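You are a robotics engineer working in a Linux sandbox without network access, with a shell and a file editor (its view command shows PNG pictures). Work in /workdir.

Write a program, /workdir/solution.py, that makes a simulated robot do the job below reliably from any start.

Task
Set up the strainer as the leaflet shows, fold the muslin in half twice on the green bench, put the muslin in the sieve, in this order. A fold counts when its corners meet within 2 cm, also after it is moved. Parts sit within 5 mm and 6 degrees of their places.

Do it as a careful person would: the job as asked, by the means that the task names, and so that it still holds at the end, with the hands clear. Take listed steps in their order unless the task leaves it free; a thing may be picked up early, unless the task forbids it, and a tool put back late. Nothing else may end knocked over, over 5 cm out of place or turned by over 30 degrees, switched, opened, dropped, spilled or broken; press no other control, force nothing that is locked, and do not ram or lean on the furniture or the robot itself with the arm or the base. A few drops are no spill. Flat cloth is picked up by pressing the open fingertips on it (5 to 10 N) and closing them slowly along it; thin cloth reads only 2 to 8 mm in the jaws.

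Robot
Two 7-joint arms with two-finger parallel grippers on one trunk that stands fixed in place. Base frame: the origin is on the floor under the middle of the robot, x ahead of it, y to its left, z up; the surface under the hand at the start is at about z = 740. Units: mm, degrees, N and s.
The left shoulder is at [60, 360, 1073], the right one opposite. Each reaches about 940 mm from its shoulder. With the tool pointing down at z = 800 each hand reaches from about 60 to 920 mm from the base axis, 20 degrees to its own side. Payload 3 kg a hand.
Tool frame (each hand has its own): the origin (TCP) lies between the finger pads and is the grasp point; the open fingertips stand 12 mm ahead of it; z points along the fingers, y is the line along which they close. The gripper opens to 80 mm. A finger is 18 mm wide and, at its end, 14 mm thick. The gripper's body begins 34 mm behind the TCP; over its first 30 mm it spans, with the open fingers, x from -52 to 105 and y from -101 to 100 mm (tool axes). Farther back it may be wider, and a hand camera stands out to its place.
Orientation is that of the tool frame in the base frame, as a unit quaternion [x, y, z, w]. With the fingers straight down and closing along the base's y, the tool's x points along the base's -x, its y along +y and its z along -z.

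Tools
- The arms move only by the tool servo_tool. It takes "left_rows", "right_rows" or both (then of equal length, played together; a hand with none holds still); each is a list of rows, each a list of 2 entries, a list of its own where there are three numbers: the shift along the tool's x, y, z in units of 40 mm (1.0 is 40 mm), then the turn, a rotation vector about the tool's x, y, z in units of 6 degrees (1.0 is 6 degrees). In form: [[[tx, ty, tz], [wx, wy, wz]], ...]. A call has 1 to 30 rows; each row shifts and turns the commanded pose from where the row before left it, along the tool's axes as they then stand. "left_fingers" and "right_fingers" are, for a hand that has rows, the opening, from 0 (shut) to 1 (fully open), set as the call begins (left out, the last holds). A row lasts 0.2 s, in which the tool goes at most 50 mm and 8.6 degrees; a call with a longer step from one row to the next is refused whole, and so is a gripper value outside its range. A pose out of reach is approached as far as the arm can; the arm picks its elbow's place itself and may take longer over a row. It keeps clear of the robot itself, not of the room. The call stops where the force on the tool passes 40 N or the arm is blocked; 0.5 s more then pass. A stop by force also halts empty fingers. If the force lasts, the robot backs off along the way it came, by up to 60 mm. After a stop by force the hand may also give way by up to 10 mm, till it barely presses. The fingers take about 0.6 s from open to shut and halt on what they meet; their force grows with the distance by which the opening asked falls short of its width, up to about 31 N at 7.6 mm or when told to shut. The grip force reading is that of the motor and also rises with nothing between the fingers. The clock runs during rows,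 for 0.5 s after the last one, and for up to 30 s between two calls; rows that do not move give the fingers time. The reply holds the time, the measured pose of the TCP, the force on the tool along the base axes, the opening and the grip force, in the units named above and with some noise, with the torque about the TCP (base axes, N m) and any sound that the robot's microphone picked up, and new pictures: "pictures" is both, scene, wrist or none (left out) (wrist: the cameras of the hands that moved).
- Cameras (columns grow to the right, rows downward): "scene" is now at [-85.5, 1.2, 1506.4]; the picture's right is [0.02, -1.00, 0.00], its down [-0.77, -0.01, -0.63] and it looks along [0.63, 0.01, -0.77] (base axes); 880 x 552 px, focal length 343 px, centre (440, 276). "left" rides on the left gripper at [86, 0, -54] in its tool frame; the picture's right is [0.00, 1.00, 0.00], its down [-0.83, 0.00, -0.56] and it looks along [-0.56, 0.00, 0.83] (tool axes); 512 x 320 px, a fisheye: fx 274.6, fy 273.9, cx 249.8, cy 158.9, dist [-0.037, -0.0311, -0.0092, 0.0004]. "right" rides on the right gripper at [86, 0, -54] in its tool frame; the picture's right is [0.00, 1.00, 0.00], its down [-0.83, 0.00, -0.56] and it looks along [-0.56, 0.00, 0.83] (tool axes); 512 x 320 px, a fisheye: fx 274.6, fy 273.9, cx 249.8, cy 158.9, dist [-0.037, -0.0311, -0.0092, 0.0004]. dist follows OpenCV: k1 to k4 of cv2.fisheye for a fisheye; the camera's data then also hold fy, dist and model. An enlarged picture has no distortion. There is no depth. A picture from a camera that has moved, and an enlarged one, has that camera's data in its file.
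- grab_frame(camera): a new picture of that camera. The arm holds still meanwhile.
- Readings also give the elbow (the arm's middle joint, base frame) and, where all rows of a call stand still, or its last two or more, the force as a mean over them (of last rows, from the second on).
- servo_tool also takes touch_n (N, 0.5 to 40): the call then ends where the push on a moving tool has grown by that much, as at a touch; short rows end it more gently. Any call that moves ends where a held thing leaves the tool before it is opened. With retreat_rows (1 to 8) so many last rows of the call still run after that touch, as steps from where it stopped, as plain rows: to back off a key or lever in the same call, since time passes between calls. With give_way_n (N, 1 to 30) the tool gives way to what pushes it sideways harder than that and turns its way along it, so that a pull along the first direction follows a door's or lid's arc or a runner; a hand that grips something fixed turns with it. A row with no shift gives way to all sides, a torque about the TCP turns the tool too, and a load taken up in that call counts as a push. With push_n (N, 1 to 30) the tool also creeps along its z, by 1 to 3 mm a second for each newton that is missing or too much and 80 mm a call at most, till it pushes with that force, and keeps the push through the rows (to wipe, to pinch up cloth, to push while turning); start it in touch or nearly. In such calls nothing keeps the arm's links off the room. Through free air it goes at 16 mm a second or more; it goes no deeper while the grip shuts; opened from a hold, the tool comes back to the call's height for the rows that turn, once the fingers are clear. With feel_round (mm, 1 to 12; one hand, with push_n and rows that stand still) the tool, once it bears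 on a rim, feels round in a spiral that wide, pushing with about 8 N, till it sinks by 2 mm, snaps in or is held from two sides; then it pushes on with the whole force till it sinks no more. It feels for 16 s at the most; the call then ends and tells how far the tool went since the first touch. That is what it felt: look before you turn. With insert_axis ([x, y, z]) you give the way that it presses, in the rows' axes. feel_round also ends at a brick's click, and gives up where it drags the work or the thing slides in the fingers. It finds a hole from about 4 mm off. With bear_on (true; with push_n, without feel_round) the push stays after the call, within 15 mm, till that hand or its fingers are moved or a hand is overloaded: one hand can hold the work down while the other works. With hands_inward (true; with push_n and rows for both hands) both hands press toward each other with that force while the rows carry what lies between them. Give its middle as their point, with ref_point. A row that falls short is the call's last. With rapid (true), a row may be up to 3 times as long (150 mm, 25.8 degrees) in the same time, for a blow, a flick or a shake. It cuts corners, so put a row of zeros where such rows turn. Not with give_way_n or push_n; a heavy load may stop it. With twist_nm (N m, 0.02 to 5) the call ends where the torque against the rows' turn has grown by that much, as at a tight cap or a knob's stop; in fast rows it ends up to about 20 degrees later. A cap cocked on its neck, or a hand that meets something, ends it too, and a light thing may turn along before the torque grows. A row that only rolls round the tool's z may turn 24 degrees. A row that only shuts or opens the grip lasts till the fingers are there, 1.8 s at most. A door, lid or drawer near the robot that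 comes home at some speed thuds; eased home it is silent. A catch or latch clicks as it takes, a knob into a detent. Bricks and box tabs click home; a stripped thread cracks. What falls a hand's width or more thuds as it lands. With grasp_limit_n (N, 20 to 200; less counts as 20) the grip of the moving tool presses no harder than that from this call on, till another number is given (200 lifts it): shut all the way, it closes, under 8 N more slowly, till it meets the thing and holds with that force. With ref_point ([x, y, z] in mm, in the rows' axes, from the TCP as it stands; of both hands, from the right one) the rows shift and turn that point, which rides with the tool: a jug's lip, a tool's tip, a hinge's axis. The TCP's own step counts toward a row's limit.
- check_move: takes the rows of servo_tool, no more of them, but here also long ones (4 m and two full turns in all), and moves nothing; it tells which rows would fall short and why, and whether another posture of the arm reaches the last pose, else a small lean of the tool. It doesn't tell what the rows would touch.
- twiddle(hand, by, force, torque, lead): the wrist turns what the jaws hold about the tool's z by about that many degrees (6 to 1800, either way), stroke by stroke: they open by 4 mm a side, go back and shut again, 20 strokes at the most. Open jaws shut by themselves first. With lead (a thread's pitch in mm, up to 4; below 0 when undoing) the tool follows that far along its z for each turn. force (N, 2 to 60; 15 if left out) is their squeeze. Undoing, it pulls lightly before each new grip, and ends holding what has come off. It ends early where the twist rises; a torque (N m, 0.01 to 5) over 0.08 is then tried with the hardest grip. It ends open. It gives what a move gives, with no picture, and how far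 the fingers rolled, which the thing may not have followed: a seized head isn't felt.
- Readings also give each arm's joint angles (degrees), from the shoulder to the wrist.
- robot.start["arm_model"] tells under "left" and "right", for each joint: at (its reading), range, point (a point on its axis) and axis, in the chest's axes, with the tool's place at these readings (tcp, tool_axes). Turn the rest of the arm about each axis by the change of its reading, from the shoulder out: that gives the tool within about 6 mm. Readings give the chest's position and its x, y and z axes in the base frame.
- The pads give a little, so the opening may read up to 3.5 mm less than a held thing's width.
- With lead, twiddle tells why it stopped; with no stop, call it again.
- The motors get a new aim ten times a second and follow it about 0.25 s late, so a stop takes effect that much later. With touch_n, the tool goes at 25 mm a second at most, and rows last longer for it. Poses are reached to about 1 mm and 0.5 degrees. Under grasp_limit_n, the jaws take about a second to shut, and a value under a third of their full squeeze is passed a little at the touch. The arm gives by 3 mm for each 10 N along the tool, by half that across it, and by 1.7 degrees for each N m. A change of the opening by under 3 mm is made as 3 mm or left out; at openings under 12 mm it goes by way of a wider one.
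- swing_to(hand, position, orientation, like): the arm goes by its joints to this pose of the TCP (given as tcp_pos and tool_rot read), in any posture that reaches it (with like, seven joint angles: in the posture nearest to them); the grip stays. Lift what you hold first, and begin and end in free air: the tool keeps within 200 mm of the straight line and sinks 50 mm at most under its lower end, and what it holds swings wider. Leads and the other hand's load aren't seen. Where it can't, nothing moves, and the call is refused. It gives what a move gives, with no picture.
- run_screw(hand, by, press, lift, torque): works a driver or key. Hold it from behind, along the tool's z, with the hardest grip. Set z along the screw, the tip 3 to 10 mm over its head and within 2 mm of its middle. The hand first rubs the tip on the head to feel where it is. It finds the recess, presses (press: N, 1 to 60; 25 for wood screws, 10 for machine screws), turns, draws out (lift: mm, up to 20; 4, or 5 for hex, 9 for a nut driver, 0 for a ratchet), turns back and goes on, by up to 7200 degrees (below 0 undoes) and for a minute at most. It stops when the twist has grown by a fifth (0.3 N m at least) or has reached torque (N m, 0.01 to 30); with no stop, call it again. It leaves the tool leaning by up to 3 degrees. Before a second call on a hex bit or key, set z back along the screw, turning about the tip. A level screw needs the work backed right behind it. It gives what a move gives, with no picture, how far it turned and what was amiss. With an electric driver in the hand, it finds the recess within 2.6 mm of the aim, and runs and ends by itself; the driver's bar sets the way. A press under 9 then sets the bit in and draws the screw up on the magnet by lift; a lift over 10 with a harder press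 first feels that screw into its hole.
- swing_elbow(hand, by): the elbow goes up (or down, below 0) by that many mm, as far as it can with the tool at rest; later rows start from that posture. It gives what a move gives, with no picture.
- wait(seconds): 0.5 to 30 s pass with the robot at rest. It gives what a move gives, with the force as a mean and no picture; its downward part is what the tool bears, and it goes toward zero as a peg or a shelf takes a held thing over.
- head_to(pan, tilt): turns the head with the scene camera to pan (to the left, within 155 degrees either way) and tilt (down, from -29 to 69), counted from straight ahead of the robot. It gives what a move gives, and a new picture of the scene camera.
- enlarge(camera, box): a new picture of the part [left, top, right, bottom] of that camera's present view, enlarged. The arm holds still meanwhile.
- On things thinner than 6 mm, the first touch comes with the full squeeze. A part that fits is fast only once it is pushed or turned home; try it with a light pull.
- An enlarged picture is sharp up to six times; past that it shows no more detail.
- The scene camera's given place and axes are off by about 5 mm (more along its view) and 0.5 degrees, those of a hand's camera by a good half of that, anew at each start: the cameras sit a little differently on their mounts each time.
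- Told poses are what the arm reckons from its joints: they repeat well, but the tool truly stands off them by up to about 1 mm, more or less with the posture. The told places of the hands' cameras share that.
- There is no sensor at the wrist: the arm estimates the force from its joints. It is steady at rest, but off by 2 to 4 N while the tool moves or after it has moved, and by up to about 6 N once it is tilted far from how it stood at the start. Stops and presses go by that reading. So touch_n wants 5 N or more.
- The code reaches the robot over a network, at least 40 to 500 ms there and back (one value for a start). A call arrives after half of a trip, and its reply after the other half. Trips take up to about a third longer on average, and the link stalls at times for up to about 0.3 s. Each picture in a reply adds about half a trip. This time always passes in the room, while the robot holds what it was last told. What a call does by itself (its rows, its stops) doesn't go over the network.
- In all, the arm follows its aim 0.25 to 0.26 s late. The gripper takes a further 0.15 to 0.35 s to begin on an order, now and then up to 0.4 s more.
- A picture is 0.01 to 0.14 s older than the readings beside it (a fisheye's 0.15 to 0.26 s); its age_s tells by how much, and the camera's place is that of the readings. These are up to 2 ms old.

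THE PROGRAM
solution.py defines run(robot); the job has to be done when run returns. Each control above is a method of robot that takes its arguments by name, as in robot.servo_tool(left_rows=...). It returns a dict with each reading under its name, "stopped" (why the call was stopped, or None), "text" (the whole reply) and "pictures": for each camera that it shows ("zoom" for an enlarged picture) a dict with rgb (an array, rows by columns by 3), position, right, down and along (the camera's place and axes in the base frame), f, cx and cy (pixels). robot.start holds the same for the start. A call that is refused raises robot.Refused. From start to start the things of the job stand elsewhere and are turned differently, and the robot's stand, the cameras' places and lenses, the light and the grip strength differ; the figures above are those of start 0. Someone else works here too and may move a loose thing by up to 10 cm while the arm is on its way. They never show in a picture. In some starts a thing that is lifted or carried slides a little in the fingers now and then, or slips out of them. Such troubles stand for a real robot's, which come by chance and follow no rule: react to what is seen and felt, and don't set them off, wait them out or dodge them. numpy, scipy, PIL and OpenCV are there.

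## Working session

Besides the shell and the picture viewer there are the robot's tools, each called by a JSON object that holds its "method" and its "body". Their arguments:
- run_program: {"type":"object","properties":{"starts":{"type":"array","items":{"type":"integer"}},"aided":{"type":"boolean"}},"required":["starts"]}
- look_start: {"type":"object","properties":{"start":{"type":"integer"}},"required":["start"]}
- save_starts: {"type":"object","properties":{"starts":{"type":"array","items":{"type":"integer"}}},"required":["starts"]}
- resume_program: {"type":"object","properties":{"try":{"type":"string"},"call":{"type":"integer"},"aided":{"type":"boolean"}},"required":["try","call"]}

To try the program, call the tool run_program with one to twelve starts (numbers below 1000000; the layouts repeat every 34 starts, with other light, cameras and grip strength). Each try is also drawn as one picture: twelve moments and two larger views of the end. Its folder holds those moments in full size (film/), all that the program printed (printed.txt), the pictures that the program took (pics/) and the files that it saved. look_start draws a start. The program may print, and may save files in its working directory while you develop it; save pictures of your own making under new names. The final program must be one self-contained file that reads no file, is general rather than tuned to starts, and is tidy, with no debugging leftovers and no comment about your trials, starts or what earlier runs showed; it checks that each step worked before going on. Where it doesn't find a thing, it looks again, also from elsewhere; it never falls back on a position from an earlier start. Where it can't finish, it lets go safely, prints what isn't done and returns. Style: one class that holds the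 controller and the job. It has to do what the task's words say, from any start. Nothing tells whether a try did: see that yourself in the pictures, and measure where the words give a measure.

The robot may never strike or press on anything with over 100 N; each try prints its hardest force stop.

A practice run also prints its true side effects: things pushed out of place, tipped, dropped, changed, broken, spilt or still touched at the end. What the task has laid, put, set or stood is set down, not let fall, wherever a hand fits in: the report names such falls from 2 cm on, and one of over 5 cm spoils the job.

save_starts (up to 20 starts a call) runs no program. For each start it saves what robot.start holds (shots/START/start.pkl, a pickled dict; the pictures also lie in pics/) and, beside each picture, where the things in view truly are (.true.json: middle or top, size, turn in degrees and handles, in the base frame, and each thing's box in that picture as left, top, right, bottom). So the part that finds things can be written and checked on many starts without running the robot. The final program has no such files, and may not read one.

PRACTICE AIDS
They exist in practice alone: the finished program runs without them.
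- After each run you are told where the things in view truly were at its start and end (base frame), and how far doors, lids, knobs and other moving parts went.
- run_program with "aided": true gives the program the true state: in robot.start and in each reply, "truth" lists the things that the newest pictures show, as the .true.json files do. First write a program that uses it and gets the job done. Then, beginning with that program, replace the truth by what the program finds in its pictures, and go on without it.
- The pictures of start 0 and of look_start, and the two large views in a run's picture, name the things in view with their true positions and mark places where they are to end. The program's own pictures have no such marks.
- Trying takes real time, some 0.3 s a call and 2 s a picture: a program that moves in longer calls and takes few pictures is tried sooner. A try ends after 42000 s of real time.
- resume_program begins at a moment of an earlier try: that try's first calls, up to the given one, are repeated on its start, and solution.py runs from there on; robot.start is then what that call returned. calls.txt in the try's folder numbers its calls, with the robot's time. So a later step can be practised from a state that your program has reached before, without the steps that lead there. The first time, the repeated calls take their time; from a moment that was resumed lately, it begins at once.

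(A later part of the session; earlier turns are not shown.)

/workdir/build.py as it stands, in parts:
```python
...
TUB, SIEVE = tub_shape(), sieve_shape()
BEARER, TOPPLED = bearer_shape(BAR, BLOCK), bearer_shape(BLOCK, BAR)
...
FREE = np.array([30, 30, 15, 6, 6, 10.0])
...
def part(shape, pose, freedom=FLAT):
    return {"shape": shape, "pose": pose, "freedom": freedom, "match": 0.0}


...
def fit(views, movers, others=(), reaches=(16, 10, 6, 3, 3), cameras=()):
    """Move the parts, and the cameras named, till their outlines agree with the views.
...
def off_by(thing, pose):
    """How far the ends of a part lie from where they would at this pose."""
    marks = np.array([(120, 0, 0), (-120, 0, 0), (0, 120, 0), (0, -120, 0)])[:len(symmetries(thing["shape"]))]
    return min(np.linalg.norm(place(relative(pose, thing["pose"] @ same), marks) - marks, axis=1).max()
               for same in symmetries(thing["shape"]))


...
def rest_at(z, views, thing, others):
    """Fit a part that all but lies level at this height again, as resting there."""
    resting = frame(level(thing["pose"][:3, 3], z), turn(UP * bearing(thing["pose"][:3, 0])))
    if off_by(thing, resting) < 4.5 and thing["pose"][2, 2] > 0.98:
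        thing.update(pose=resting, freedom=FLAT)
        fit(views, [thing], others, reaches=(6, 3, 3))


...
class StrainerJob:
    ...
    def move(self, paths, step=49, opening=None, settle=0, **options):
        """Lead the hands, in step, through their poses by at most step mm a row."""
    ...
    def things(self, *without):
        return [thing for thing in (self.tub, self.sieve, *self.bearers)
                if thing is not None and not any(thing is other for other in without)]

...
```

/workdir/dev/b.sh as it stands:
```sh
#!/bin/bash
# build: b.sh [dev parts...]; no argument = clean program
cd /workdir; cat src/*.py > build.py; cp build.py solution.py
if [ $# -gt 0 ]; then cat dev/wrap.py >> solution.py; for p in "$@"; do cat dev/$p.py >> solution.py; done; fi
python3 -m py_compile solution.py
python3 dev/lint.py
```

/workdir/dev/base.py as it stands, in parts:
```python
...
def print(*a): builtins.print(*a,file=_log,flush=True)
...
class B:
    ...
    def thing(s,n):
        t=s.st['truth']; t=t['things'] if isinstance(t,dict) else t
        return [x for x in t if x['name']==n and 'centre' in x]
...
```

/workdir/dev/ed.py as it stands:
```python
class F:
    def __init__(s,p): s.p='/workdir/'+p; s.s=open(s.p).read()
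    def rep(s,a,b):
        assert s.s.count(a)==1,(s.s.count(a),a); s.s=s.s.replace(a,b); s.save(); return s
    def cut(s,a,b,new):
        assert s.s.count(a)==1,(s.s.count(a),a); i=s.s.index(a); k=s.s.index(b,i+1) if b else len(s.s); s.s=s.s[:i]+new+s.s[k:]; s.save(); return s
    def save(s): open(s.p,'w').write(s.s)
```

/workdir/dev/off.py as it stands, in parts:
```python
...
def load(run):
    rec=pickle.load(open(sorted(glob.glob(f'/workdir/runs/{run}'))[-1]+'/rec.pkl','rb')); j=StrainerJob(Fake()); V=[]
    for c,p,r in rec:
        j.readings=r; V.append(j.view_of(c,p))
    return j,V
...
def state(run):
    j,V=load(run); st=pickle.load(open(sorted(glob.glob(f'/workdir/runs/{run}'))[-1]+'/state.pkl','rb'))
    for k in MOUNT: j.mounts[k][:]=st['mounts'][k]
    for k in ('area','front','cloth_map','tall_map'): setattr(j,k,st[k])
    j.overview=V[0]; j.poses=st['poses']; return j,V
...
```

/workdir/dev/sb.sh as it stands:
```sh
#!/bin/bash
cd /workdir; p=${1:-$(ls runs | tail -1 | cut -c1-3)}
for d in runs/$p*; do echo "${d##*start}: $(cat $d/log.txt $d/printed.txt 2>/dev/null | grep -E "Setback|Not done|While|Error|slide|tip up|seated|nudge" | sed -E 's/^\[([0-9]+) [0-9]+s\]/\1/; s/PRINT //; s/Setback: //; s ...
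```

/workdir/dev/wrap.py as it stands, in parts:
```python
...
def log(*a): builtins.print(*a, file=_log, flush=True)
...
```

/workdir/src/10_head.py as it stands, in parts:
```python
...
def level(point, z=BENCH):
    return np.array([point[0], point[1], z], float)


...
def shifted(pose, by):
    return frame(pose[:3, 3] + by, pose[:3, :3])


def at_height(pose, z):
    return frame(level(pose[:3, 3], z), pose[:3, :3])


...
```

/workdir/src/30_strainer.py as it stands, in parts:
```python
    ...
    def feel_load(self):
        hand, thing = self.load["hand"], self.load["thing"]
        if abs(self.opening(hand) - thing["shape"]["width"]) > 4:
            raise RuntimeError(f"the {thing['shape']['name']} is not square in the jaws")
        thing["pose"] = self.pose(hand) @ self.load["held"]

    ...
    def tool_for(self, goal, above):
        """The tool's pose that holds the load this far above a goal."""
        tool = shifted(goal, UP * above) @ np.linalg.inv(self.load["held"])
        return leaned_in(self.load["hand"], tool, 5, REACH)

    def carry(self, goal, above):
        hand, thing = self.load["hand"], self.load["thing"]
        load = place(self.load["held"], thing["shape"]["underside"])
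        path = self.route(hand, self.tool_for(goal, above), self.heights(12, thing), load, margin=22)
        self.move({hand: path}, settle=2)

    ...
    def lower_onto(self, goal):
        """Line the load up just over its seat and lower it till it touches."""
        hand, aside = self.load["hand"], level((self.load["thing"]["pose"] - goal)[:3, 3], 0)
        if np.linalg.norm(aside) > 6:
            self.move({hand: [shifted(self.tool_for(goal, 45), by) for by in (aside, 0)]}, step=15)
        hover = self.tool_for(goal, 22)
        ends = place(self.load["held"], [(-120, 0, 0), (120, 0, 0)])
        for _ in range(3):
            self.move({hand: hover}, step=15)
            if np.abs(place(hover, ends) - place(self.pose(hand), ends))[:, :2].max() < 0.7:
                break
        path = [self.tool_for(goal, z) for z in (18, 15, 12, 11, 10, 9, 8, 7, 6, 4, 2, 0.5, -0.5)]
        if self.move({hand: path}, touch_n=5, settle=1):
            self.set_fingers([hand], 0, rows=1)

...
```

View /workdir/view/a.png

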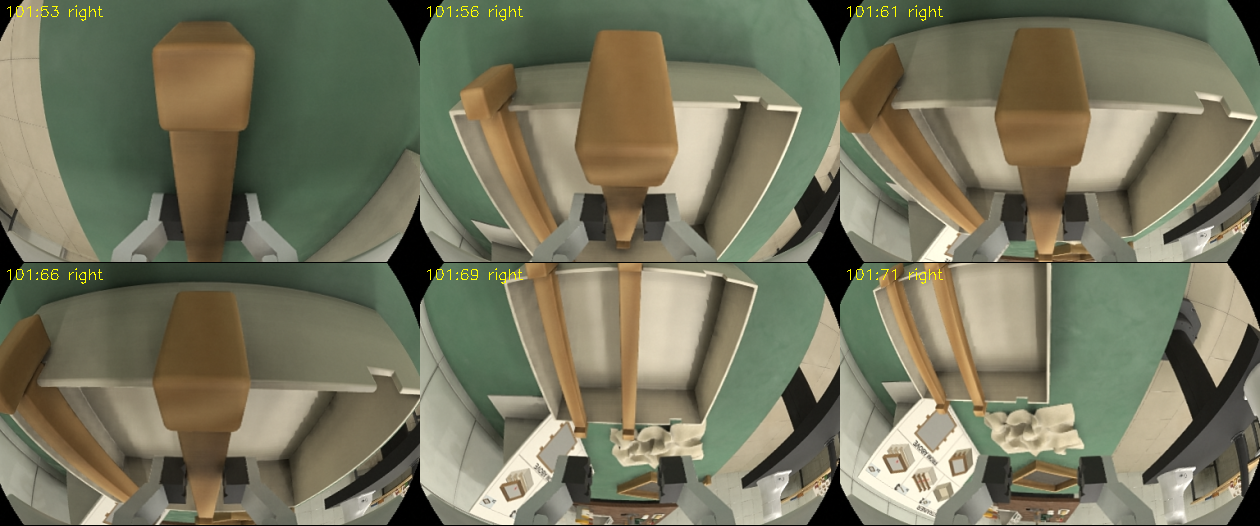

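```bash
cd /workdir && python3 - <<'E'
import glob,re,numpy as np
n=0
for f in sorted(glob.glob('runs/1[012]*/log.txt')):
    L=open(f).read().splitlines(); n+=1
    last=None
    for l in L:
        if ' take ' in l: last=l; shown=False
        if '  held' in l:
            v=[float(x) for x in re.findall(r'-?\d+\.\d*',l.split('held')[1])]
            if last and not shown and max(map(abs,v[3:]))>5:
                print(f.split('/')[1],last[:60],'|',l[:80]); shown=True
print(n)
E
```

```text
109_start1036 [73 124s] take l bearer 409 400 759 g -62 0  | [97 169s]   held [ 0.2  0.2 -0.1] [ 0.2  5.5 -0.1]
119_start4089 [77 119s] take r bearer 452 373 759 g -62 12  | [90 144s]   held [-0.8 -0.3  0.1] [-0.7  6.6 -0.2]
120_start4083 [115 178s] take r sieve 538 321 740 g 0 0  | [153 224s]   held [ 4.5  0.9 -1.7] [-0.2 -6.2  0. ]
121_start4100 [35 75s] take r bearer 680 -532 796 g -100 0 [ 634. -804.] | [48 100s]   held [-0.5  0.5  0.5] [0.3 7.4 0.5]
121_start4101 [46 75s] take r bearer 557 -467 759 g -62 0  | [56 93s]   held [-3.2  0.9 14.4] [-1.1 17.1  0.2]
83
```

```bash
cd /workdir && python3 - <<'E'
exec(open('/workdir/dev/ed.py').read())
F('src/30_strainer.py').rep('''        hand, aside = self.load["hand"], level((self.load["thing"]["pose"] - goal)[:3, 3], 0)
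        if np.linalg.norm(aside) > 6:
            self.move({hand: [shifted(self.tool_for(goal, 45), by) for by in (aside, 0)]}, step=15)
''','''        hand, thing = self.load["hand"], self.load["thing"]
        if off_by(thing, at_height(goal, thing["pose"][2, 3])) > 6:
            self.carry(goal, 45)
''')
E
dev/b.sh full; cat dev/off.py | head -50; grep -n "SIEVE\b.*=\|^TUB\|^BEARER\|^NOTCH\|^BAR\b\|^BAR," -A6 src/10_head.py | sed -n 1,70p
```

```text
import pickle,json,time,sys,glob
exec(''.join(open(f).read() for f in sorted(glob.glob('/workdir/src/*.py'))))
np.set_printoptions(precision=2,suppress=True,linewidth=200)
class Fake: Refused=KeyError; start={k:v for k,v in pickle.load(open('/workdir/shots/0/start.pkl','rb')).items() if k!='pictures'}
def load(run):
    rec=pickle.load(open(sorted(glob.glob(f'/workdir/runs/{run}'))[-1]+'/rec.pkl','rb')); j=StrainerJob(Fake()); V=[]
    for c,p,r in rec:
        j.readings=r; V.append(j.view_of(c,p))
    return j,V
def truth(s):
    T=json.load(open(f'/workdir/shots/{s%34}/pics/000_scene.true.json'))['things']; o=[]
    for n,sh,z in (('straining tub',TUB,740),('sieve',SIEVE,740),('wooden bearer',BEARER,759)):
        o+=[part(sh,frame(level(t['centre'],z),turn(UP*t['yaw']))) for t in T if t['name']==n and 'centre' in t]
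    return o
def draw(v,things,k=1,edges=True):
    im=cv2.resize(np.ascontiguousarray(v['rgb'][...,::-1]),None,fx=k,fy=k,interpolation=cv2.INTER_CUBIC)
    for t in things:
        P,N,px=outline(v,t,things)
        if not len(P): continue
        o,f=find_edges(v,t['shape']['colour'],P,N,np.maximum(3,4*px))
        for u,w in zip(*project(v,P)): cv2.circle(im,(int((u+.5)*k),int((w+.5)*k)),1,(0,0,255),-1)
        if edges:
            for u,w in zip(*project(v,(P+N*o[:,None])[f])): cv2.circle(im,(int((u+.5)*k),int((w+.5)*k)),1,(255,255,0),-1)
    return im
def tile(ims,cols,name='a'):
    H=max(i.shape[0] for i in ims); W=max(i.shape[1] for i in ims)
    ims=[cv2.copyMakeBorder(i,0,H-i.shape[0],0,W-i.shape[1],0) for i in ims]
    while len(ims)%cols: ims.append(ims[0]*0)
    cv2.imwrite(f'/workdir/view/{name}.png',np.vstack([np.hstack(ims[i:i+cols]) for i in range(0,len(ims),cols)]))
def state(run):
    j,V=load(run); st=pickle.load(open(sorted(glob.glob(f'/workdir/runs/{run}'))[-1]+'/state.pkl','rb'))
    for k in MOUNT: j.mounts[k][:]=st['mounts'][k]
    for k in ('area','front','cloth_map','tall_map'): setattr(j,k,st[k])
    j.overview=V[0]; j.poses=st['poses']; return j,V
def cols(v): return np.uint8([[0,120,0],[150,220,230],[0,80,200],[200,0,0],[0,0,0]])[v['colours']]
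def maps(j): return np.uint8(np.dstack([j.cloth_map*255,j.cloth_map*255,j.tall_map*255]))[::-1,::-1]
26:NOTCHES = (-75.0, 0.0, 75.0)
27-RIM = 75.0                       # height of the tub
28:BAR = 18.0                       # width and height of a bearer's bar
29-BLOCK = 38.0                     # height of its end blocks
30-BEVEL = 0.35                     # wooden edges are rounded
31:NOTCH_FLOOR = 65.0
32-MESH = 4.0                       # from the sieve's foot to its mesh
33-CLOTH = 323.0                    # side of the muslin
34-OPEN, STRIP, PACKET = (CLOTH, CLOTH), (CLOTH, CLOTH / 2), (CLOTH / 2, CLOTH / 2)
35-LAYER = 0.75                     # the least that each of its layers reads in the jaws
36-OVERHANG = 22.0                  # by which it is laid over the bench's edge to be gripped
37-END_GRIP = 54.0                  # from the doubled muslin's corners to where it is folded over
--
231:TUB, SIEVE = tub_shape(), sieve_shape()
232:BEARER, TOPPLED = bearer_shape(BAR, BLOCK), bearer_shape(BLOCK, BAR)
233-
234-# How far a pose may be off (shift, turn): resting flat, free, in the jaws, on a camera's mount.
235-FLAT = np.array([30, 30, 0.05, 0.01, 0.01, 10.0])
236-FREE = np.array([30, 30, 15, 6, 6, 10.0])
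237-HELD = np.array([20, 0.7, 8, 1.5, 6, 0.4])
238-MOUNT = {"scene": np.array([5, 5, 9, 0.5, 0.5, 0.5]),
```

```bash
cd /workdir && cat > dev/sv.py <<'E'
exec(open('/workdir/dev/off.py').read())
T={1035:(1,0),4088:(3,-2),4092:(0,0),4093:(1,-1),4094:(1,-1),4095:(2,-1),4096:(1,0),4097:(0,-1),4098:(1,-2),4099:(0,-1),4100:(0,-1),4101:(2,-1)}
import re
for s,t in T.items():
    run=f'121_start{s}'
    j,V=state(run); rec=pickle.load(open(f'/workdir/runs/{run}/rec.pkl','rb'))
    call=int(re.findall(r'\[(\d+) \d+s\]   seated',open(f'/workdir/runs/{run}/log.txt').read())[-1])
    i=max(k for k,(c,p,r) in enumerate(rec) if r['call']<=call)
    out=[]
    for sel in ([i-2,i-1,i],[i-2,i-1],[i],[i-3]):
        views=[V[k] for k in sel]
        j.tub=part(TUB,j.poses[0]); j.sieve=part(SIEVE,j.poses[1]); j.bearers=[part(BEARER,p) for p in j.poses[2:]]
        seen=part(SIEVE,j.poses[1],FREE)
        fit(views,[seen,j.tub],j.bearers); rest_at(823,views,seen,j.things(j.sieve))
        out.append((seen['pose']-j.tub['pose'])[:2,3].round(1))
        if len(sel)==3: ab=(seen['pose'][:2,3].round(1), j.tub['pose'][:2,3].round(1))
    print(s,t,*out,'|',*ab, rec[i-3][2]['right_tcp_pos'][:2])
E
python3 dev/sv.py
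```

```text
1035 (1, 0) [ 0.5 -0.1] [ 1.2 -0.9] [ 0.3 -0.1] [ 0.9 -0.7] | [ 669.4 -528.3] [ 668.8 -528.2] [659.0, -414.9]
4088 (3, -2) [ 1.4 -0.9] [ 3.1 -1.6] [ 1.2 -0.9] [ 1.  -1.2] | [ 563.4 -430. ] [ 561.9 -429. ] [526.4, -536.7]
4092 (0, 0) [-1.4  0.6] [-0.6  1. ] [-1.4  0.5] [-1.4  0.4] | [ 713.8 -397.8] [ 715.2 -398.4] [605.8, -424.6]
4093 (1, -1) [ 0.1 -0.7] [ 0.6 -0. ] [-0.1 -0.7] [ 0.5 -0.9] | [ 678.7 -368.3] [ 678.6 -367.6] [568.5, -346.1]
4094 (1, -1) [-0.3 -0.4] [0.4 0.2] [-0.2 -0.6] [0.3 0.1] | [ 698.8 -490.1] [ 699.1 -489.6] [586.1, -478.4]
4095 (2, -1) [ 1.1 -1.2] [ 2.2 -1.5] [ 0.8 -1. ] [ 2.3 -3. ] | [ 671.5 -528.2] [ 670.4 -527.1] [660.6, -415.5]
4096 (1, 0) [-0.1 -0. ] [-0.7  1. ] [0.6 0.5] [-0.4 -0.5] | [ 567.1 -339.4] [ 567.2 -339.4] [476.1, -407.7]
4097 (0, -1) [-0.2 -0.6] [ 1.8 -1.6] [-0.5 -0.7] [-0.1 -0.1] | [ 713.2 -378.3] [ 713.4 -377.7] [729.6, -264.6]
4098 (1, -2) [ 0.4 -0.8] [ 0.4 -0.7] [ 0.5 -0.8] [-0.1 -0.5] | [ 587.4 -373.7] [ 587.  -372.9] [479.2, -405.2]
4099 (0, -1) [-0.4 -0.2] [-1.1 -1. ] [-0.3 -0.2] [-27.5  20. ] | [ 580.9 -319.1] [ 581.2 -318.8] [300.2, -639.6]
4100 (0, -1) [-0.4 -0.2] [-0.1  0.4] [-0.6 -0.3] [-10.4   5.4] | [ 709.9 -585.3] [ 710.3 -585.1] [602.2, -551.3]
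4101 (2, -1) [0.6 0.2] [1.2 0.6] [0.2 0.2] [-0.6  1. ] | [ 791.6 -452.9] [ 790.9 -453.2] [678.2, -449.0]
```

{"method": "run_program", "body": {"starts": [4102,4103,4104,4105,4106,4107,4108,4109,4110,4111,4112,4113]}}

```text
start 4102: the program ran to its end; ended at 484 s after 221 calls; force stops 0; side effects: none; picture: runs/122_start4102/film.png
truly, at the start (base frame, mm): straining tub middle [737.0, -374.0, 777.0], turned 97.0 degrees; wooden bearer middle [375.0, 400.0, 759.0], turned 87.0 degrees; wooden bearer middle [389.0, 16.0, 759.0], turned -89.0 degrees; wooden bearer middle [397.0, -392.0, 759.0], turned -105.0 degrees; sieve middle [567.0, 302.0, 758.0], turned 12.0 degrees; muslin middle [585.0, -29.0, 741.0], its own corners [[398.0, 86.0, 770.0], [467.0, -223.0, 741.0], [780.0, -142.0, 741.0], [692.0, 169.0, 741.0]], 100% lying open; green bench top [670.0, 0.0, 740.0], turned -90.0 degrees; sieve top [567.0, 302.0, 744.0], turned 12.0 degrees; leaflet middle [858.0, 16.0, 873.0], turned -82.0 degrees
truly, at the end (base frame, mm): straining tub middle [737.0, -374.0, 777.0], turned 97.0 degrees; wooden bearer middle [738.0, -374.0, 814.0], turned 97.0 degrees; wooden bearer middle [663.0, -383.0, 814.0], turned -83.0 degrees; wooden bearer middle [812.0, -364.0, 814.0], turned -83.0 degrees; sieve middle [738.0, -374.0, 841.0], turned 7.0 degrees; muslin middle [718.0, -389.0, 831.0], its own corners [[646.0, -470.0, 830.0], [649.0, -467.0, 829.0], [647.0, -462.0, 829.0], [647.0, -460.0, 828.0]], 27% lying open; green bench top [670.0, 0.0, 740.0], turned -90.0 degrees; sieve top [738.0, -374.0, 827.0], turned 97.0 degrees

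start 4103: the program ran to its end; ended at 447 s after 235 calls; force stops 0; side effects: none; picture: runs/122_start4103/film.png
truly, at the start (base frame, mm): straining tub middle [598.0, -321.0, 777.0], turned -133.0 degrees; wooden bearer middle [439.0, 260.0, 759.0], turned -85.0 degrees; wooden bearer middle [363.0, -4.0, 759.0], turned -98.0 degrees; wooden bearer middle [392.0, -303.0, 759.0], turned -85.0 degrees; sieve middle [644.0, 392.0, 758.0], turned -151.0 degrees; muslin middle [567.0, 3.0, 750.0], its own corners [[417.0, 98.0, 741.0], [474.0, -137.0, 741.0], [684.0, -93.0, 741.0], [659.0, 152.0, 741.0]], 57% lying open; green bench top [670.0, 0.0, 740.0], turned -90.0 degrees; sieve top [644.0, 392.0, 744.0], turned -151.0 degrees
truly, at the end (base frame, mm): straining tub middle [598.0, -321.0, 777.0], turned -134.0 degrees; wooden bearer middle [598.0, -320.0, 814.0], turned -134.0 degrees; wooden bearer middle [653.0, -373.0, 814.0], turned -134.0 degrees; wooden bearer middle [544.0, -269.0, 814.0], turned 46.0 degrees; sieve middle [597.0, -321.0, 841.0], turned 136.0 degrees; muslin middle [594.0, -340.0, 831.0], its own corners [[576.0, -439.0, 831.0], [578.0, -438.0, 831.0], [583.0, -447.0, 830.0], [583.0, -448.0, 828.0]], 28% lying open; green bench top [670.0, 0.0, 740.0], turned -90.0 degrees; sieve top [597.0, -321.0, 827.0], turned -134.0 degrees

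start 4104: the program ran to its end; ended at 649 s after 319 calls; force stops 0; side effects: none; picture: runs/122_start4104/film.png
truly, at the start (base frame, mm): straining tub middle [708.0, -406.0, 777.0], turned -86.0 degrees; wooden bearer middle [479.0, 229.0, 759.0], turned -91.0 degrees; wooden bearer middle [479.0, -110.0, 759.0], turned 89.0 degrees; wooden bearer middle [490.0, -412.0, 759.0], turned -102.0 degrees; sieve middle [668.0, 233.0, 758.0], turned 25.0 degrees; muslin middle [667.0, -97.0, 750.0], its own corners [[517.0, -2.0, 741.0], [574.0, -236.0, 741.0], [784.0, -193.0, 741.0], [759.0, 52.0, 741.0]], 57% lying open; green bench top [770.0, -100.0, 740.0], turned -90.0 degrees; sieve top [668.0, 233.0, 744.0], turned 25.0 degrees
truly, at the end (base frame, mm): straining tub middle [706.0, -406.0, 777.0], turned -87.0 degrees; wooden bearer middle [706.0, -407.0, 814.0], turned -87.0 degrees; wooden bearer middle [781.0, -402.0, 814.0], turned 93.0 degrees; wooden bearer middle [631.0, -409.0, 814.0], turned -87.0 degrees; sieve middle [705.0, -406.0, 841.0], turned 3.0 degrees; muslin middle [723.0, -393.0, 831.0], its own corners [[804.0, -332.0, 830.0], [803.0, -328.0, 829.0], [806.0, -328.0, 828.0], [807.0, -332.0, 828.0]], 27% lying open; green bench top [770.0, -100.0, 740.0], turned -90.0 degrees; sieve top [705.0, -406.0, 827.0], turned -87.0 degrees

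start 4105: the program ran to its end; ended at 688 s after 359 calls; force stops 1, the hardest at 40 N; side effects: none; picture: runs/122_start4105/film.png
truly, at the start (base frame, mm): straining tub middle [542.0, -351.0, 777.0], turned 166.0 degrees; wooden bearer middle [310.0, 322.0, 759.0], turned -89.0 degrees; wooden bearer middle [316.0, -5.0, 759.0], turned -99.0 degrees; wooden bearer middle [329.0, -376.0, 759.0], turned -83.0 degrees; sieve middle [570.0, 354.0, 758.0], turned -76.0 degrees; muslin middle [530.0, -12.0, 741.0], its own corners [[343.0, 101.0, 771.0], [413.0, -206.0, 741.0], [725.0, -124.0, 741.0], [636.0, 185.0, 741.0]], 100% lying open; green bench top [620.0, 0.0, 740.0], turned -90.0 degrees; sieve top [570.0, 354.0, 744.0], turned -76.0 degrees; leaflet middle [850.0, 62.0, 873.0], turned -87.0 degrees
truly, at the end (base frame, mm): straining tub middle [557.0, -359.0, 777.0], turned 168.0 degrees; wooden bearer middle [556.0, -358.0, 814.0], turned 168.0 degrees; wooden bearer middle [541.0, -431.0, 814.0], turned 168.0 degrees; wooden bearer middle [572.0, -285.0, 814.0], turned -12.0 degrees; sieve middle [558.0, -360.0, 841.0], turned 168.0 degrees; muslin middle [532.0, -366.0, 831.0], its own corners [[438.0, -412.0, 829.0], [438.0, -415.0, 829.0], [439.0, -411.0, 828.0], [438.0, -410.0, 828.0]], 28% lying open; green bench top [620.0, 0.0, 740.0], turned -90.0 degrees; sieve top [558.0, -360.0, 827.0], turned 168.0 degrees

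start 4106: the program ran to its end; ended at 621 s after 300 calls; force stops 1, the hardest at 40 N; side effects: none; picture: runs/122_start4106/film.png
truly, at the start (base frame, mm): straining tub middle [731.0, -450.0, 777.0], turned 94.0 degrees; wooden bearer middle [499.0, 218.0, 759.0], turned -85.0 degrees; wooden bearer middle [479.0, -177.0, 759.0], turned -94.0 degrees; wooden bearer middle [503.0, -528.0, 759.0], turned -66.0 degrees; sieve middle [684.0, 188.0, 758.0], turned -95.0 degrees; muslin middle [667.0, -97.0, 750.0], its own corners [[517.0, -2.0, 741.0], [574.0, -236.0, 741.0], [784.0, -193.0, 741.0], [759.0, 52.0, 741.0]], 57% lying open; green bench top [770.0, -100.0, 740.0], turned -90.0 degrees; sieve top [684.0, 188.0, 744.0], turned -95.0 degrees
truly, at the end (base frame, mm): straining tub middle [711.0, -456.0, 777.0], turned 95.0 degrees; wooden bearer middle [711.0, -457.0, 814.0], turned -85.0 degrees; wooden bearer middle [786.0, -451.0, 814.0], turned -85.0 degrees; wooden bearer middle [636.0, -461.0, 814.0], turned 95.0 degrees; sieve middle [712.0, -456.0, 841.0], turned -86.0 degrees; muslin middle [729.0, -440.0, 831.0], its own corners [[811.0, -374.0, 830.0], [809.0, -373.0, 829.0], [809.0, -375.0, 828.0], [811.0, -379.0, 828.0]], 27% lying open; green bench top [770.0, -100.0, 740.0], turned -90.0 degrees; sieve top [712.0, -456.0, 827.0], turned 94.0 degrees

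start 4107: the program ran to its end; ended at 545 s after 257 calls; force stops 0; side effects: none; picture: runs/122_start4107/film.png
truly, at the start (base frame, mm): straining tub middle [618.0, -315.0, 777.0], turned -85.0 degrees; wooden bearer middle [360.0, 401.0, 759.0], turned -80.0 degrees; wooden bearer middle [375.0, 72.0, 759.0], turned 87.0 degrees; wooden bearer middle [448.0, -367.0, 759.0], turned -89.0 degrees; sieve middle [589.0, 417.0, 758.0], turned 179.0 degrees; muslin middle [567.0, 3.0, 750.0], its own corners [[417.0, 98.0, 741.0], [474.0, -137.0, 741.0], [684.0, -94.0, 741.0], [659.0, 152.0, 741.0]], 57% lying open; green bench top [670.0, 0.0, 740.0], turned -90.0 degrees; sieve top [589.0, 417.0, 744.0], turned 179.0 degrees; leaflet middle [875.0, -21.0, 873.0], turned -88.0 degrees
truly, at the end (base frame, mm): straining tub middle [617.0, -316.0, 777.0], turned -85.0 degrees; wooden bearer middle [616.0, -316.0, 814.0], turned -85.0 degrees; wooden bearer middle [692.0, -310.0, 814.0], turned 95.0 degrees; wooden bearer middle [543.0, -322.0, 814.0], turned -85.0 degrees; sieve middle [618.0, -316.0, 841.0], turned 95.0 degrees; muslin middle [600.0, -329.0, 831.0], its own corners [[520.0, -397.0, 830.0], [523.0, -402.0, 829.0], [521.0, -401.0, 828.0], [520.0, -399.0, 828.0]], 28% lying open; green bench top [670.0, 0.0, 740.0], turned -90.0 degrees; sieve top [618.0, -316.0, 827.0], turned -85.0 degrees

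start 4108: the program ran to its end; ended at 542 s after 268 calls; force stops 0; side effects: none; picture: runs/122_start4108/film.png
truly, at the start (base frame, mm): straining tub middle [748.0, -579.0, 777.0], turned -145.0 degrees; wooden bearer middle [394.0, 197.0, 759.0], turned 86.0 degrees; wooden bearer middle [400.0, -101.0, 759.0], turned 100.0 degrees; wooden bearer middle [416.0, -430.0, 759.0], turned 91.0 degrees; sieve middle [618.0, 165.0, 758.0], turned -174.0 degrees; muslin middle [617.0, -147.0, 750.0], its own corners [[467.0, -52.0, 741.0], [524.0, -286.0, 741.0], [734.0, -243.0, 741.0], [709.0, 2.0, 741.0]], 57% lying open; green bench top [720.0, -150.0, 740.0], turned -90.0 degrees; sieve top [618.0, 165.0, 744.0], turned -174.0 degrees
truly, at the end (base frame, mm): straining tub middle [748.0, -579.0, 777.0], turned -145.0 degrees; wooden bearer middle [705.0, -518.0, 814.0], turned 36.0 degrees; wooden bearer middle [791.0, -640.0, 814.0], turned 36.0 degrees; wooden bearer middle [747.0, -580.0, 814.0], turned 35.0 degrees; sieve middle [748.0, -580.0, 841.0], turned 125.0 degrees; muslin middle [744.0, -597.0, 832.0], its own corners [[720.0, -692.0, 832.0], [723.0, -694.0, 829.0], [721.0, -699.0, 828.0], [718.0, -698.0, 828.0]], 28% lying open; green bench top [720.0, -150.0, 740.0], turned -90.0 degrees; sieve top [748.0, -580.0, 827.0], turned -145.0 degrees

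start 4109: the program ran to its end; ended at 518 s after 288 calls; force stops 0; side effects: none; picture: runs/122_start4109/film.png
truly, at the start (base frame, mm): straining tub middle [773.0, -513.0, 777.0], turned -180.0 degrees; wooden bearer middle [481.0, 220.0, 759.0], turned -91.0 degrees; wooden bearer middle [482.0, -76.0, 759.0], turned -82.0 degrees; wooden bearer middle [512.0, -470.0, 759.0], turned -68.0 degrees; sieve middle [682.0, 213.0, 758.0], turned -83.0 degrees; muslin middle [667.0, -97.0, 750.0], its own corners [[517.0, -2.0, 741.0], [574.0, -236.0, 741.0], [784.0, -193.0, 741.0], [759.0, 52.0, 741.0]], 57% lying open; green bench top [770.0, -100.0, 740.0], turned -90.0 degrees; sieve top [682.0, 213.0, 744.0], turned -83.0 degrees
truly, at the end (base frame, mm): straining tub middle [773.0, -513.0, 777.0], turned -180.0 degrees; wooden bearer middle [772.0, -437.0, 814.0], turned -180.0 degrees; wooden bearer middle [773.0, -588.0, 814.0], turned -180.0 degrees; wooden bearer middle [773.0, -513.0, 814.0], turned 0.0 degrees; sieve middle [774.0, -514.0, 841.0], turned -180.0 degrees; muslin middle [796.0, -499.0, 831.0], its own corners [[873.0, -439.0, 830.0], [876.0, -433.0, 829.0], [877.0, -435.0, 828.0], [880.0, -438.0, 828.0]], 27% lying open; green bench top [770.0, -100.0, 740.0], turned -90.0 degrees; sieve top [774.0, -514.0, 827.0], turned -180.0 degrees

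start 4110: the program ran to its end; ended at 520 s after 274 calls; force stops 0; side effects: none; picture: runs/122_start4110/film.png
truly, at the start (base frame, mm): straining tub middle [750.0, -444.0, 777.0], turned 67.0 degrees; wooden bearer middle [490.0, 388.0, 759.0], turned 94.0 degrees; wooden bearer middle [485.0, -57.0, 759.0], turned 84.0 degrees; wooden bearer middle [535.0, -425.0, 759.0], turned -85.0 degrees; sieve middle [736.0, 372.0, 758.0], turned 11.0 degrees; muslin middle [667.0, -47.0, 750.0], its own corners [[517.0, 48.0, 741.0], [574.0, -187.0, 741.0], [784.0, -144.0, 741.0], [759.0, 102.0, 741.0]], 57% lying open; green bench top [770.0, -50.0, 740.0], turned -90.0 degrees; sieve top [736.0, 372.0, 744.0], turned 11.0 degrees
truly, at the end (base frame, mm): straining tub middle [744.0, -446.0, 777.0], turned 66.0 degrees; wooden bearer middle [676.0, -415.0, 814.0], turned 66.0 degrees; wooden bearer middle [813.0, -476.0, 814.0], turned 66.0 degrees; wooden bearer middle [744.0, -445.0, 814.0], turned 66.0 degrees; sieve middle [745.0, -446.0, 841.0], turned -24.0 degrees; muslin middle [752.0, -471.0, 831.0], its own corners [[772.0, -569.0, 830.0], [772.0, -568.0, 829.0], [777.0, -573.0, 828.0], [775.0, -573.0, 828.0]], 28% lying open; green bench top [770.0, -50.0, 740.0], turned -90.0 degrees; sieve top [745.0, -446.0, 827.0], turned 66.0 degrees

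start 4111: the program ran to its end; ended at 638 s after 323 calls; force stops 0; side effects: none; picture: runs/122_start4111/film.png
truly, at the start (base frame, mm): straining tub middle [678.0, -408.0, 777.0], turned -95.0 degrees; wooden bearer middle [539.0, 244.0, 759.0], turned -73.0 degrees; wooden bearer middle [456.0, -1.0, 759.0], turned -87.0 degrees; wooden bearer middle [491.0, -351.0, 759.0], turned 78.0 degrees; sieve middle [730.0, 262.0, 758.0], turned -93.0 degrees; muslin middle [667.0, -47.0, 750.0], its own corners [[517.0, 48.0, 741.0], [574.0, -186.0, 741.0], [784.0, -143.0, 741.0], [759.0, 102.0, 741.0]], 57% lying open; green bench top [770.0, -50.0, 740.0], turned -90.0 degrees; sieve top [730.0, 262.0, 744.0], turned -93.0 degrees
truly, at the end (base frame, mm): straining tub middle [679.0, -408.0, 777.0], turned -96.0 degrees; wooden bearer middle [605.0, -401.0, 814.0], turned -96.0 degrees; wooden bearer middle [754.0, -417.0, 814.0], turned -96.0 degrees; wooden bearer middle [679.0, -409.0, 814.0], turned 85.0 degrees; sieve middle [680.0, -409.0, 841.0], turned -96.0 degrees; muslin middle [691.0, -431.0, 831.0], its own corners [[741.0, -521.0, 832.0], [746.0, -518.0, 830.0], [745.0, -520.0, 829.0], [743.0, -520.0, 828.0]], 28% lying open; green bench top [770.0, -50.0, 740.0], turned -90.0 degrees; sieve top [680.0, -409.0, 827.0], turned -96.0 degrees

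start 4112: the program ran to its end; ended at 549 s after 266 calls; force stops 0; side effects: none; picture: runs/122_start4112/film.png
truly, at the start (base frame, mm): straining tub middle [589.0, -337.0, 777.0], turned 25.0 degrees; wooden bearer middle [483.0, 405.0, 759.0], turned 86.0 degrees; wooden bearer middle [437.0, -20.0, 759.0], turned -90.0 degrees; wooden bearer middle [395.0, -244.0, 759.0], turned -87.0 degrees; sieve middle [744.0, 307.0, 758.0], turned 4.0 degrees; muslin middle [617.0, 3.0, 750.0], its own corners [[467.0, 98.0, 741.0], [524.0, -137.0, 741.0], [734.0, -94.0, 741.0], [709.0, 152.0, 741.0]], 57% lying open; green bench top [720.0, 0.0, 740.0], turned -90.0 degrees; sieve top [744.0, 307.0, 744.0], turned 4.0 degrees; leaflet middle [903.0, -98.0, 873.0], turned -98.0 degrees
truly, at the end (base frame, mm): straining tub middle [632.0, -319.0, 777.0], turned 23.0 degrees; wooden bearer middle [632.0, -319.0, 814.0], turned 23.0 degrees; wooden bearer middle [662.0, -388.0, 814.0], turned -157.0 degrees; wooden bearer middle [603.0, -250.0, 814.0], turned 23.0 degrees; sieve middle [633.0, -320.0, 841.0], turned -67.0 degrees; muslin middle [622.0, -339.0, 831.0], its own corners [[567.0, -423.0, 830.0], [570.0, -429.0, 829.0], [566.0, -429.0, 829.0], [566.0, -429.0, 828.0]], 28% lying open; green bench top [720.0, 0.0, 740.0], turned -90.0 degrees; sieve top [633.0, -320.0, 827.0], turned 23.0 degrees

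start 4113: the program ran to its end; ended at 525 s after 286 calls; force stops 0; side effects: none; picture: runs/122_start4113/film.png
truly, at the start (base frame, mm): straining tub middle [746.0, -444.0, 777.0], turned 26.0 degrees; wooden bearer middle [594.0, 197.0, 759.0], turned -86.0 degrees; wooden bearer middle [533.0, -61.0, 759.0], turned 90.0 degrees; wooden bearer middle [551.0, -420.0, 759.0], turned -87.0 degrees; sieve middle [864.0, 337.0, 758.0], turned -107.0 degrees; muslin middle [717.0, -47.0, 750.0], its own corners [[567.0, 48.0, 741.0], [624.0, -187.0, 741.0], [834.0, -144.0, 741.0], [809.0, 102.0, 741.0]], 57% lying open; green bench top [820.0, -50.0, 740.0], turned -90.0 degrees; sieve top [864.0, 337.0, 744.0], turned -107.0 degrees
truly, at the end (base frame, mm): straining tub middle [746.0, -444.0, 777.0], turned 26.0 degrees; wooden bearer middle [746.0, -444.0, 814.0], turned -154.0 degrees; wooden bearer middle [778.0, -512.0, 814.0], turned 26.0 degrees; wooden bearer middle [713.0, -377.0, 814.0], turned 26.0 degrees; sieve middle [747.0, -445.0, 841.0], turned -154.0 degrees; muslin middle [730.0, -460.0, 832.0], its own corners [[689.0, -552.0, 830.0], [693.0, -555.0, 830.0], [687.0, -560.0, 829.0], [691.0, -556.0, 828.0]], 27% lying open; green bench top [820.0, -50.0, 740.0], turned -90.0 degrees; sieve top [747.0, -445.0, 827.0], turned 26.0 degrees
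```

```bash
cd /workdir && dev/sb.sh 122; for s in 4112 4105 4106; do echo == $s; sed '/front/,$d' runs/122_start$s/log.txt | cut -c1-170 | sed 1d; done; grep -h STOP runs/122_start410[56]/log.txt
```

```text
4102: 116   seated [ 0.5  0.7 -0. ] [-0.1  0.   0. ] m0.98;
4103: 119   seated [ 0.8 -1.3  0.1] [0.1 0.  0. ] m0.98;
4104: 83 DROP;93 slide;136 tip up;204   seated [ 1.1  1.7 -0. ] [0.1 0.  0. ] m0.97;
4105: 122 DROP;142 DROP;202   seated [-0.5  0.3  0.2] [ 0.2  0.  -0. ] m0.98;231 pinch;301 (left hand): the force on the tool passed its limit at 40 N;
4106: 31 (right hand): the force on the tool passed its limit at 40 N;145   seated [0.3 0.3 0. ] [-0.2  0.  -0. ] m0.95;186 pinch;
4107: 107 the sieve is not where it was seen;141   seated [ 0.1 -0.  -0.1] [ 0.2  0.  -0. ] m0.95;
4108: 89 the sieve is not where it was seen;113 DROP;151   seated [-0.6 -0.2  0.1] [-0.3 -0.   0. ] m0.97;
4109: 117   NOT seated [-1.8  1.5  0.1] [-0.3 -0.  -0. ] m0.97;119 nudge right [ 1.1 -1.5 -0.1];133   seated [0.3 0.4 0.1] [ 0.1 -0.  -0. ] m0.88;174 pinch;
4110: 159   seated [0.9 0.4 0.2] [ 0.1  0.  -0. ] m0.97;
4111: 24 DROP;115 the sieve is not where it was seen;192   NOT seated [ 1.5  1.7 -0.1] [ 0.6 -0.  -0. ] m0.96;194 nudge right [ 1.6 -0.6  0.1];208   seated [ 0.4 -0.2 -0.1] [-0.1 -0.  -0. ] m0.85;
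4112: 35 the bearer is not seen in the jaws;150   seated [-0.3  0.4  0.1] [-0.1 -0.   0. ] m0.96;
4113: 143   seated [-0.  -0.3  0.1] [-0.1 -0.  -0. ] m0.96;
== 4112
[14 27s] survey [ 590 -337  740]0.98 [744 306 740]0.96 [437 -19 759]0.96 [ 395 -244  759]0.95 [483 405 759]0.95
[15 27s] take r bearer 437 -19 759 g -62 0 
[30 52s]   rub 2.0 [-0.1  0.6 10.3] [ 0.3  0.  -0.1]
[35 64s] PRINT Setback: the bearer is not seen in the jaws
[42 81s] hunt [435. -20. 756.]
[48 96s]   found [744.2 306.1 740.1] [ 3.8  0.  -0. ] m0.96 [436.3  22.7 759. ] [89.5  0.  -0. ] m0.97
[48 96s] survey [ 633 -320  740]0.89 [744 306 740]0.96 [ 395 -244  759]0.95 [483 405 759]0.95 [436  23 759]0.97
[49 96s] take r bearer 436 23 759 g -62 0 
[72 134s] survey [ 632 -320  740]0.88 [744 306 740]0.96 [ 395 -244  759]0.95 [483 405 759]0.95 [ 661 -389  814]0.97
[73 134s] take r bearer 483 405 759 g -75 24 
[99 180s] survey [ 632 -320  740]0.91 [744 306 740]0.96 [ 395 -244  759]0.96 [ 632 -320  814]0.95 [ 661 -389  814]0.97
[100 180s] take l bearer 395 -244 759 g -62 0 
[124 223s] survey [ 632 -320  740]0.95 [744 306 740]0.96 [ 602 -251  814]0.96 [ 632 -320  814]0.95 [ 661 -389  814]0.97
[125 223s] take l sieve 744 306 740 g 0 0 
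[150 266s]   seated [-0.3  0.4  0.1] [-0.1 -0.   0. ] m0.96
[151 266s] survey [ 632 -320  740]0.98 [ 632 -320  823]0.96 [ 602 -251  814]0.96 [ 632 -320  814]0.95 [ 661 -389  814]0.97
== 4105
[14 27s] survey [ 541 -350  740]0.98 [570 356 740]0.97 [ 328 -375  759]0.87 [309 324 759]0.81 [315  -3 759]0.96
[15 27s] take r bearer 315 -3 759 g -62 0 
[26 48s]   held [ 0.7 -0.1  4.3] [-0.1  6.2 -0.2]
[31 56s]   held [ 0.7 -0.   4.2] [ 0.1  4.8 -0.1]
[39 66s] survey [ 555 -359  740]0.99 [570 356 740]0.98 [ 328 -375  759]0.95 [309 324 759]0.82 [ 539 -432  814]0.96
[40 66s] take r bearer 309 324 759 g -62 0 
[61 105s] survey [ 555 -359  740]0.98 [570 356 740]0.97 [ 328 -375  759]0.96 [ 555 -359  814]0.82 [ 539 -432  814]0.96
[62 105s] take l bearer 328 -375 759 g -130 0 [ 292. -377.]
[70 120s]   held [-7.4  0.2  6.2] [-0.1  0.7 -0.1]
[74 123s]   held [-7.2  0.3  6.3] [-0.2  0.5 -0.3]
[80 138s] survey [ 555 -359  740]0.98 [570 356 740]0.98 [ 290 -370  759]0.89 [ 555 -359  814]0.82 [ 539 -432  814]0.96
[81 138s] take l bearer 290 -370 759 g -62 0 
[97 166s]   rub 2.0 [0.  0.3 8.5] [0.3 0.3 0.1]
[111 193s] survey [ 556 -358  740]0.98 [570 356 740]0.97 [ 572 -285  814]0.89 [ 556 -358  814]0.82 [ 540 -431  814]0.96
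[112 193s] take l sieve 570 356 740 g 0 0 
[122 208s] STOP stopped in row 1 (left hand): the held thing left the tool; the commanded pose is now the measured one
[122 208s] PRINT Setback: stopped in row 1 (left hand): the held thing left the tool; the commanded pose is now the measured one
[125 214s] hunt [572. 355. 765.]
[131 228s]   found [571.3 355.5 740. ] [-165.7    0.    -0. ] m0.98 [ 539.6 -431.3  813.8] [-12.6   0.    0. ] m0.96
[131 228s] survey [ 556 -358  740]0.98 [571 356 740]0.98 [ 572 -285  814]0.89 [ 556 -358  814]0.82 [ 540 -431  814]0.96
[132 228s] take l sieve 571 356 740 g 0 0 
[142 245s] STOP stopped in row 5 (left hand): the held thing left the tool; the commanded pose is now the measured one
[142 247s] PRINT Setback: stopped in row 5 (left hand): the held thing left the tool; the commanded pose is now the measured one
[146 254s] hunt [569. 250. 793.]
[152 269s]   found [572.1 316.1 740. ] [14.7 -0.   0. ] m0.98 [ 539.6 -431.3  813.8] [-12.6   0.    0. ] m0.96
[152 269s] survey [ 556 -358  740]0.98 [572 316 740]0.98 [ 572 -285  814]0.89 [ 556 -358  814]0.82 [ 540 -431  814]0.96
[155 269s] take l sieve 572 316 740 g 0 0 
[168 293s]   held [-3.7  1.3 -0.1] [ 0.  -0.2  0.3]
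[191 323s]   held [-3.5  1.4 -0.3] [ 0.  -3.5  0.3]
[202 344s]   seated [-0.5  0.3  0.2] [ 0.2  0.  -0. ] m0.98
[204 346s] survey [ 556 -358  740]0.97 [ 556 -358  823]0.98 [ 572 -285  814]0.89 [ 556 -358  814]0.82 [ 539 -432  814]0.96
== 4106
[14 29s] survey [ 731 -451  740]0.99 [684 187 740]0.95 [ 479 -177  759]0.97 [499 219 759]0.96 [ 503 -529  759]0.92
[15 29s] take r bearer 479 -177 759 g -62 0 
[30 54s]   rub 2.0 [-0.5  0.4 11. ] [-0.3 -0.2 -0. ]
[31 54s] STOP stopped in row 5 (right hand): the force on the tool passed its limit at 40 N (the readings are from after the stop); th
[31 56s] PRINT Setback: stopped in row 5 (right hand): the force on the tool passed its limit at 40 N (the readings are from after the stop); the commanded pose is now th
[38 72s] survey [ 713 -456  740]0.99 [684 187 740]0.94 [ 478 -178  756]0.95 [499 219 759]0.95 [ 503 -529  759]0.91
[39 72s] take r bearer 478 -178 756 g -75 0 
[62 110s] survey [ 712 -456  740]0.98 [684 187 740]0.94 [ 787 -450  814]0.95 [499 219 759]0.96 [ 503 -529  759]0.91
[63 110s] take r bearer 499 219 759 g -62 0 
[78 140s]   rub 2.0 [ 0.7 -0.  10.3] [-0.1 -0.2  0.1]
[92 166s] survey [ 711 -457  740]0.97 [684 187 740]0.95 [ 785 -451  814]0.95 [ 711 -457  814]0.96 [ 503 -529  759]0.93
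[93 166s] take r bearer 503 -529 759 g -75 0 
[117 212s] survey [ 711 -457  740]0.97 [684 187 740]0.95 [ 785 -451  814]0.95 [ 711 -457  814]0.96 [ 636 -463  814]0.93
[118 212s] take r sieve 684 187 740 g 0 0 
[145 261s]   seated [0.3 0.3 0. ] [-0.2  0.  -0. ] m0.95
[146 261s] survey [ 711 -458  740]0.97 [ 711 -458  823]0.95 [ 786 -452  814]0.95 [ 711 -458  814]0.96 [ 636 -463  814]0.93
[122 208s] STOP stopped in row 1 (left hand): the held thing left the tool; the commanded pose is now the measured one
[142 245s] STOP stopped in row 5 (left hand): the held thing left the tool; the commanded pose is now the measured one
[301 558s] STOP stopped in row 12 (left hand): the force on the tool passed its limit at 40 N (the readings are from after the stop); th
[31 54s] STOP stopped in row 5 (right hand): the force on the tool passed its limit at 40 N (the readings are from after the stop); th
```

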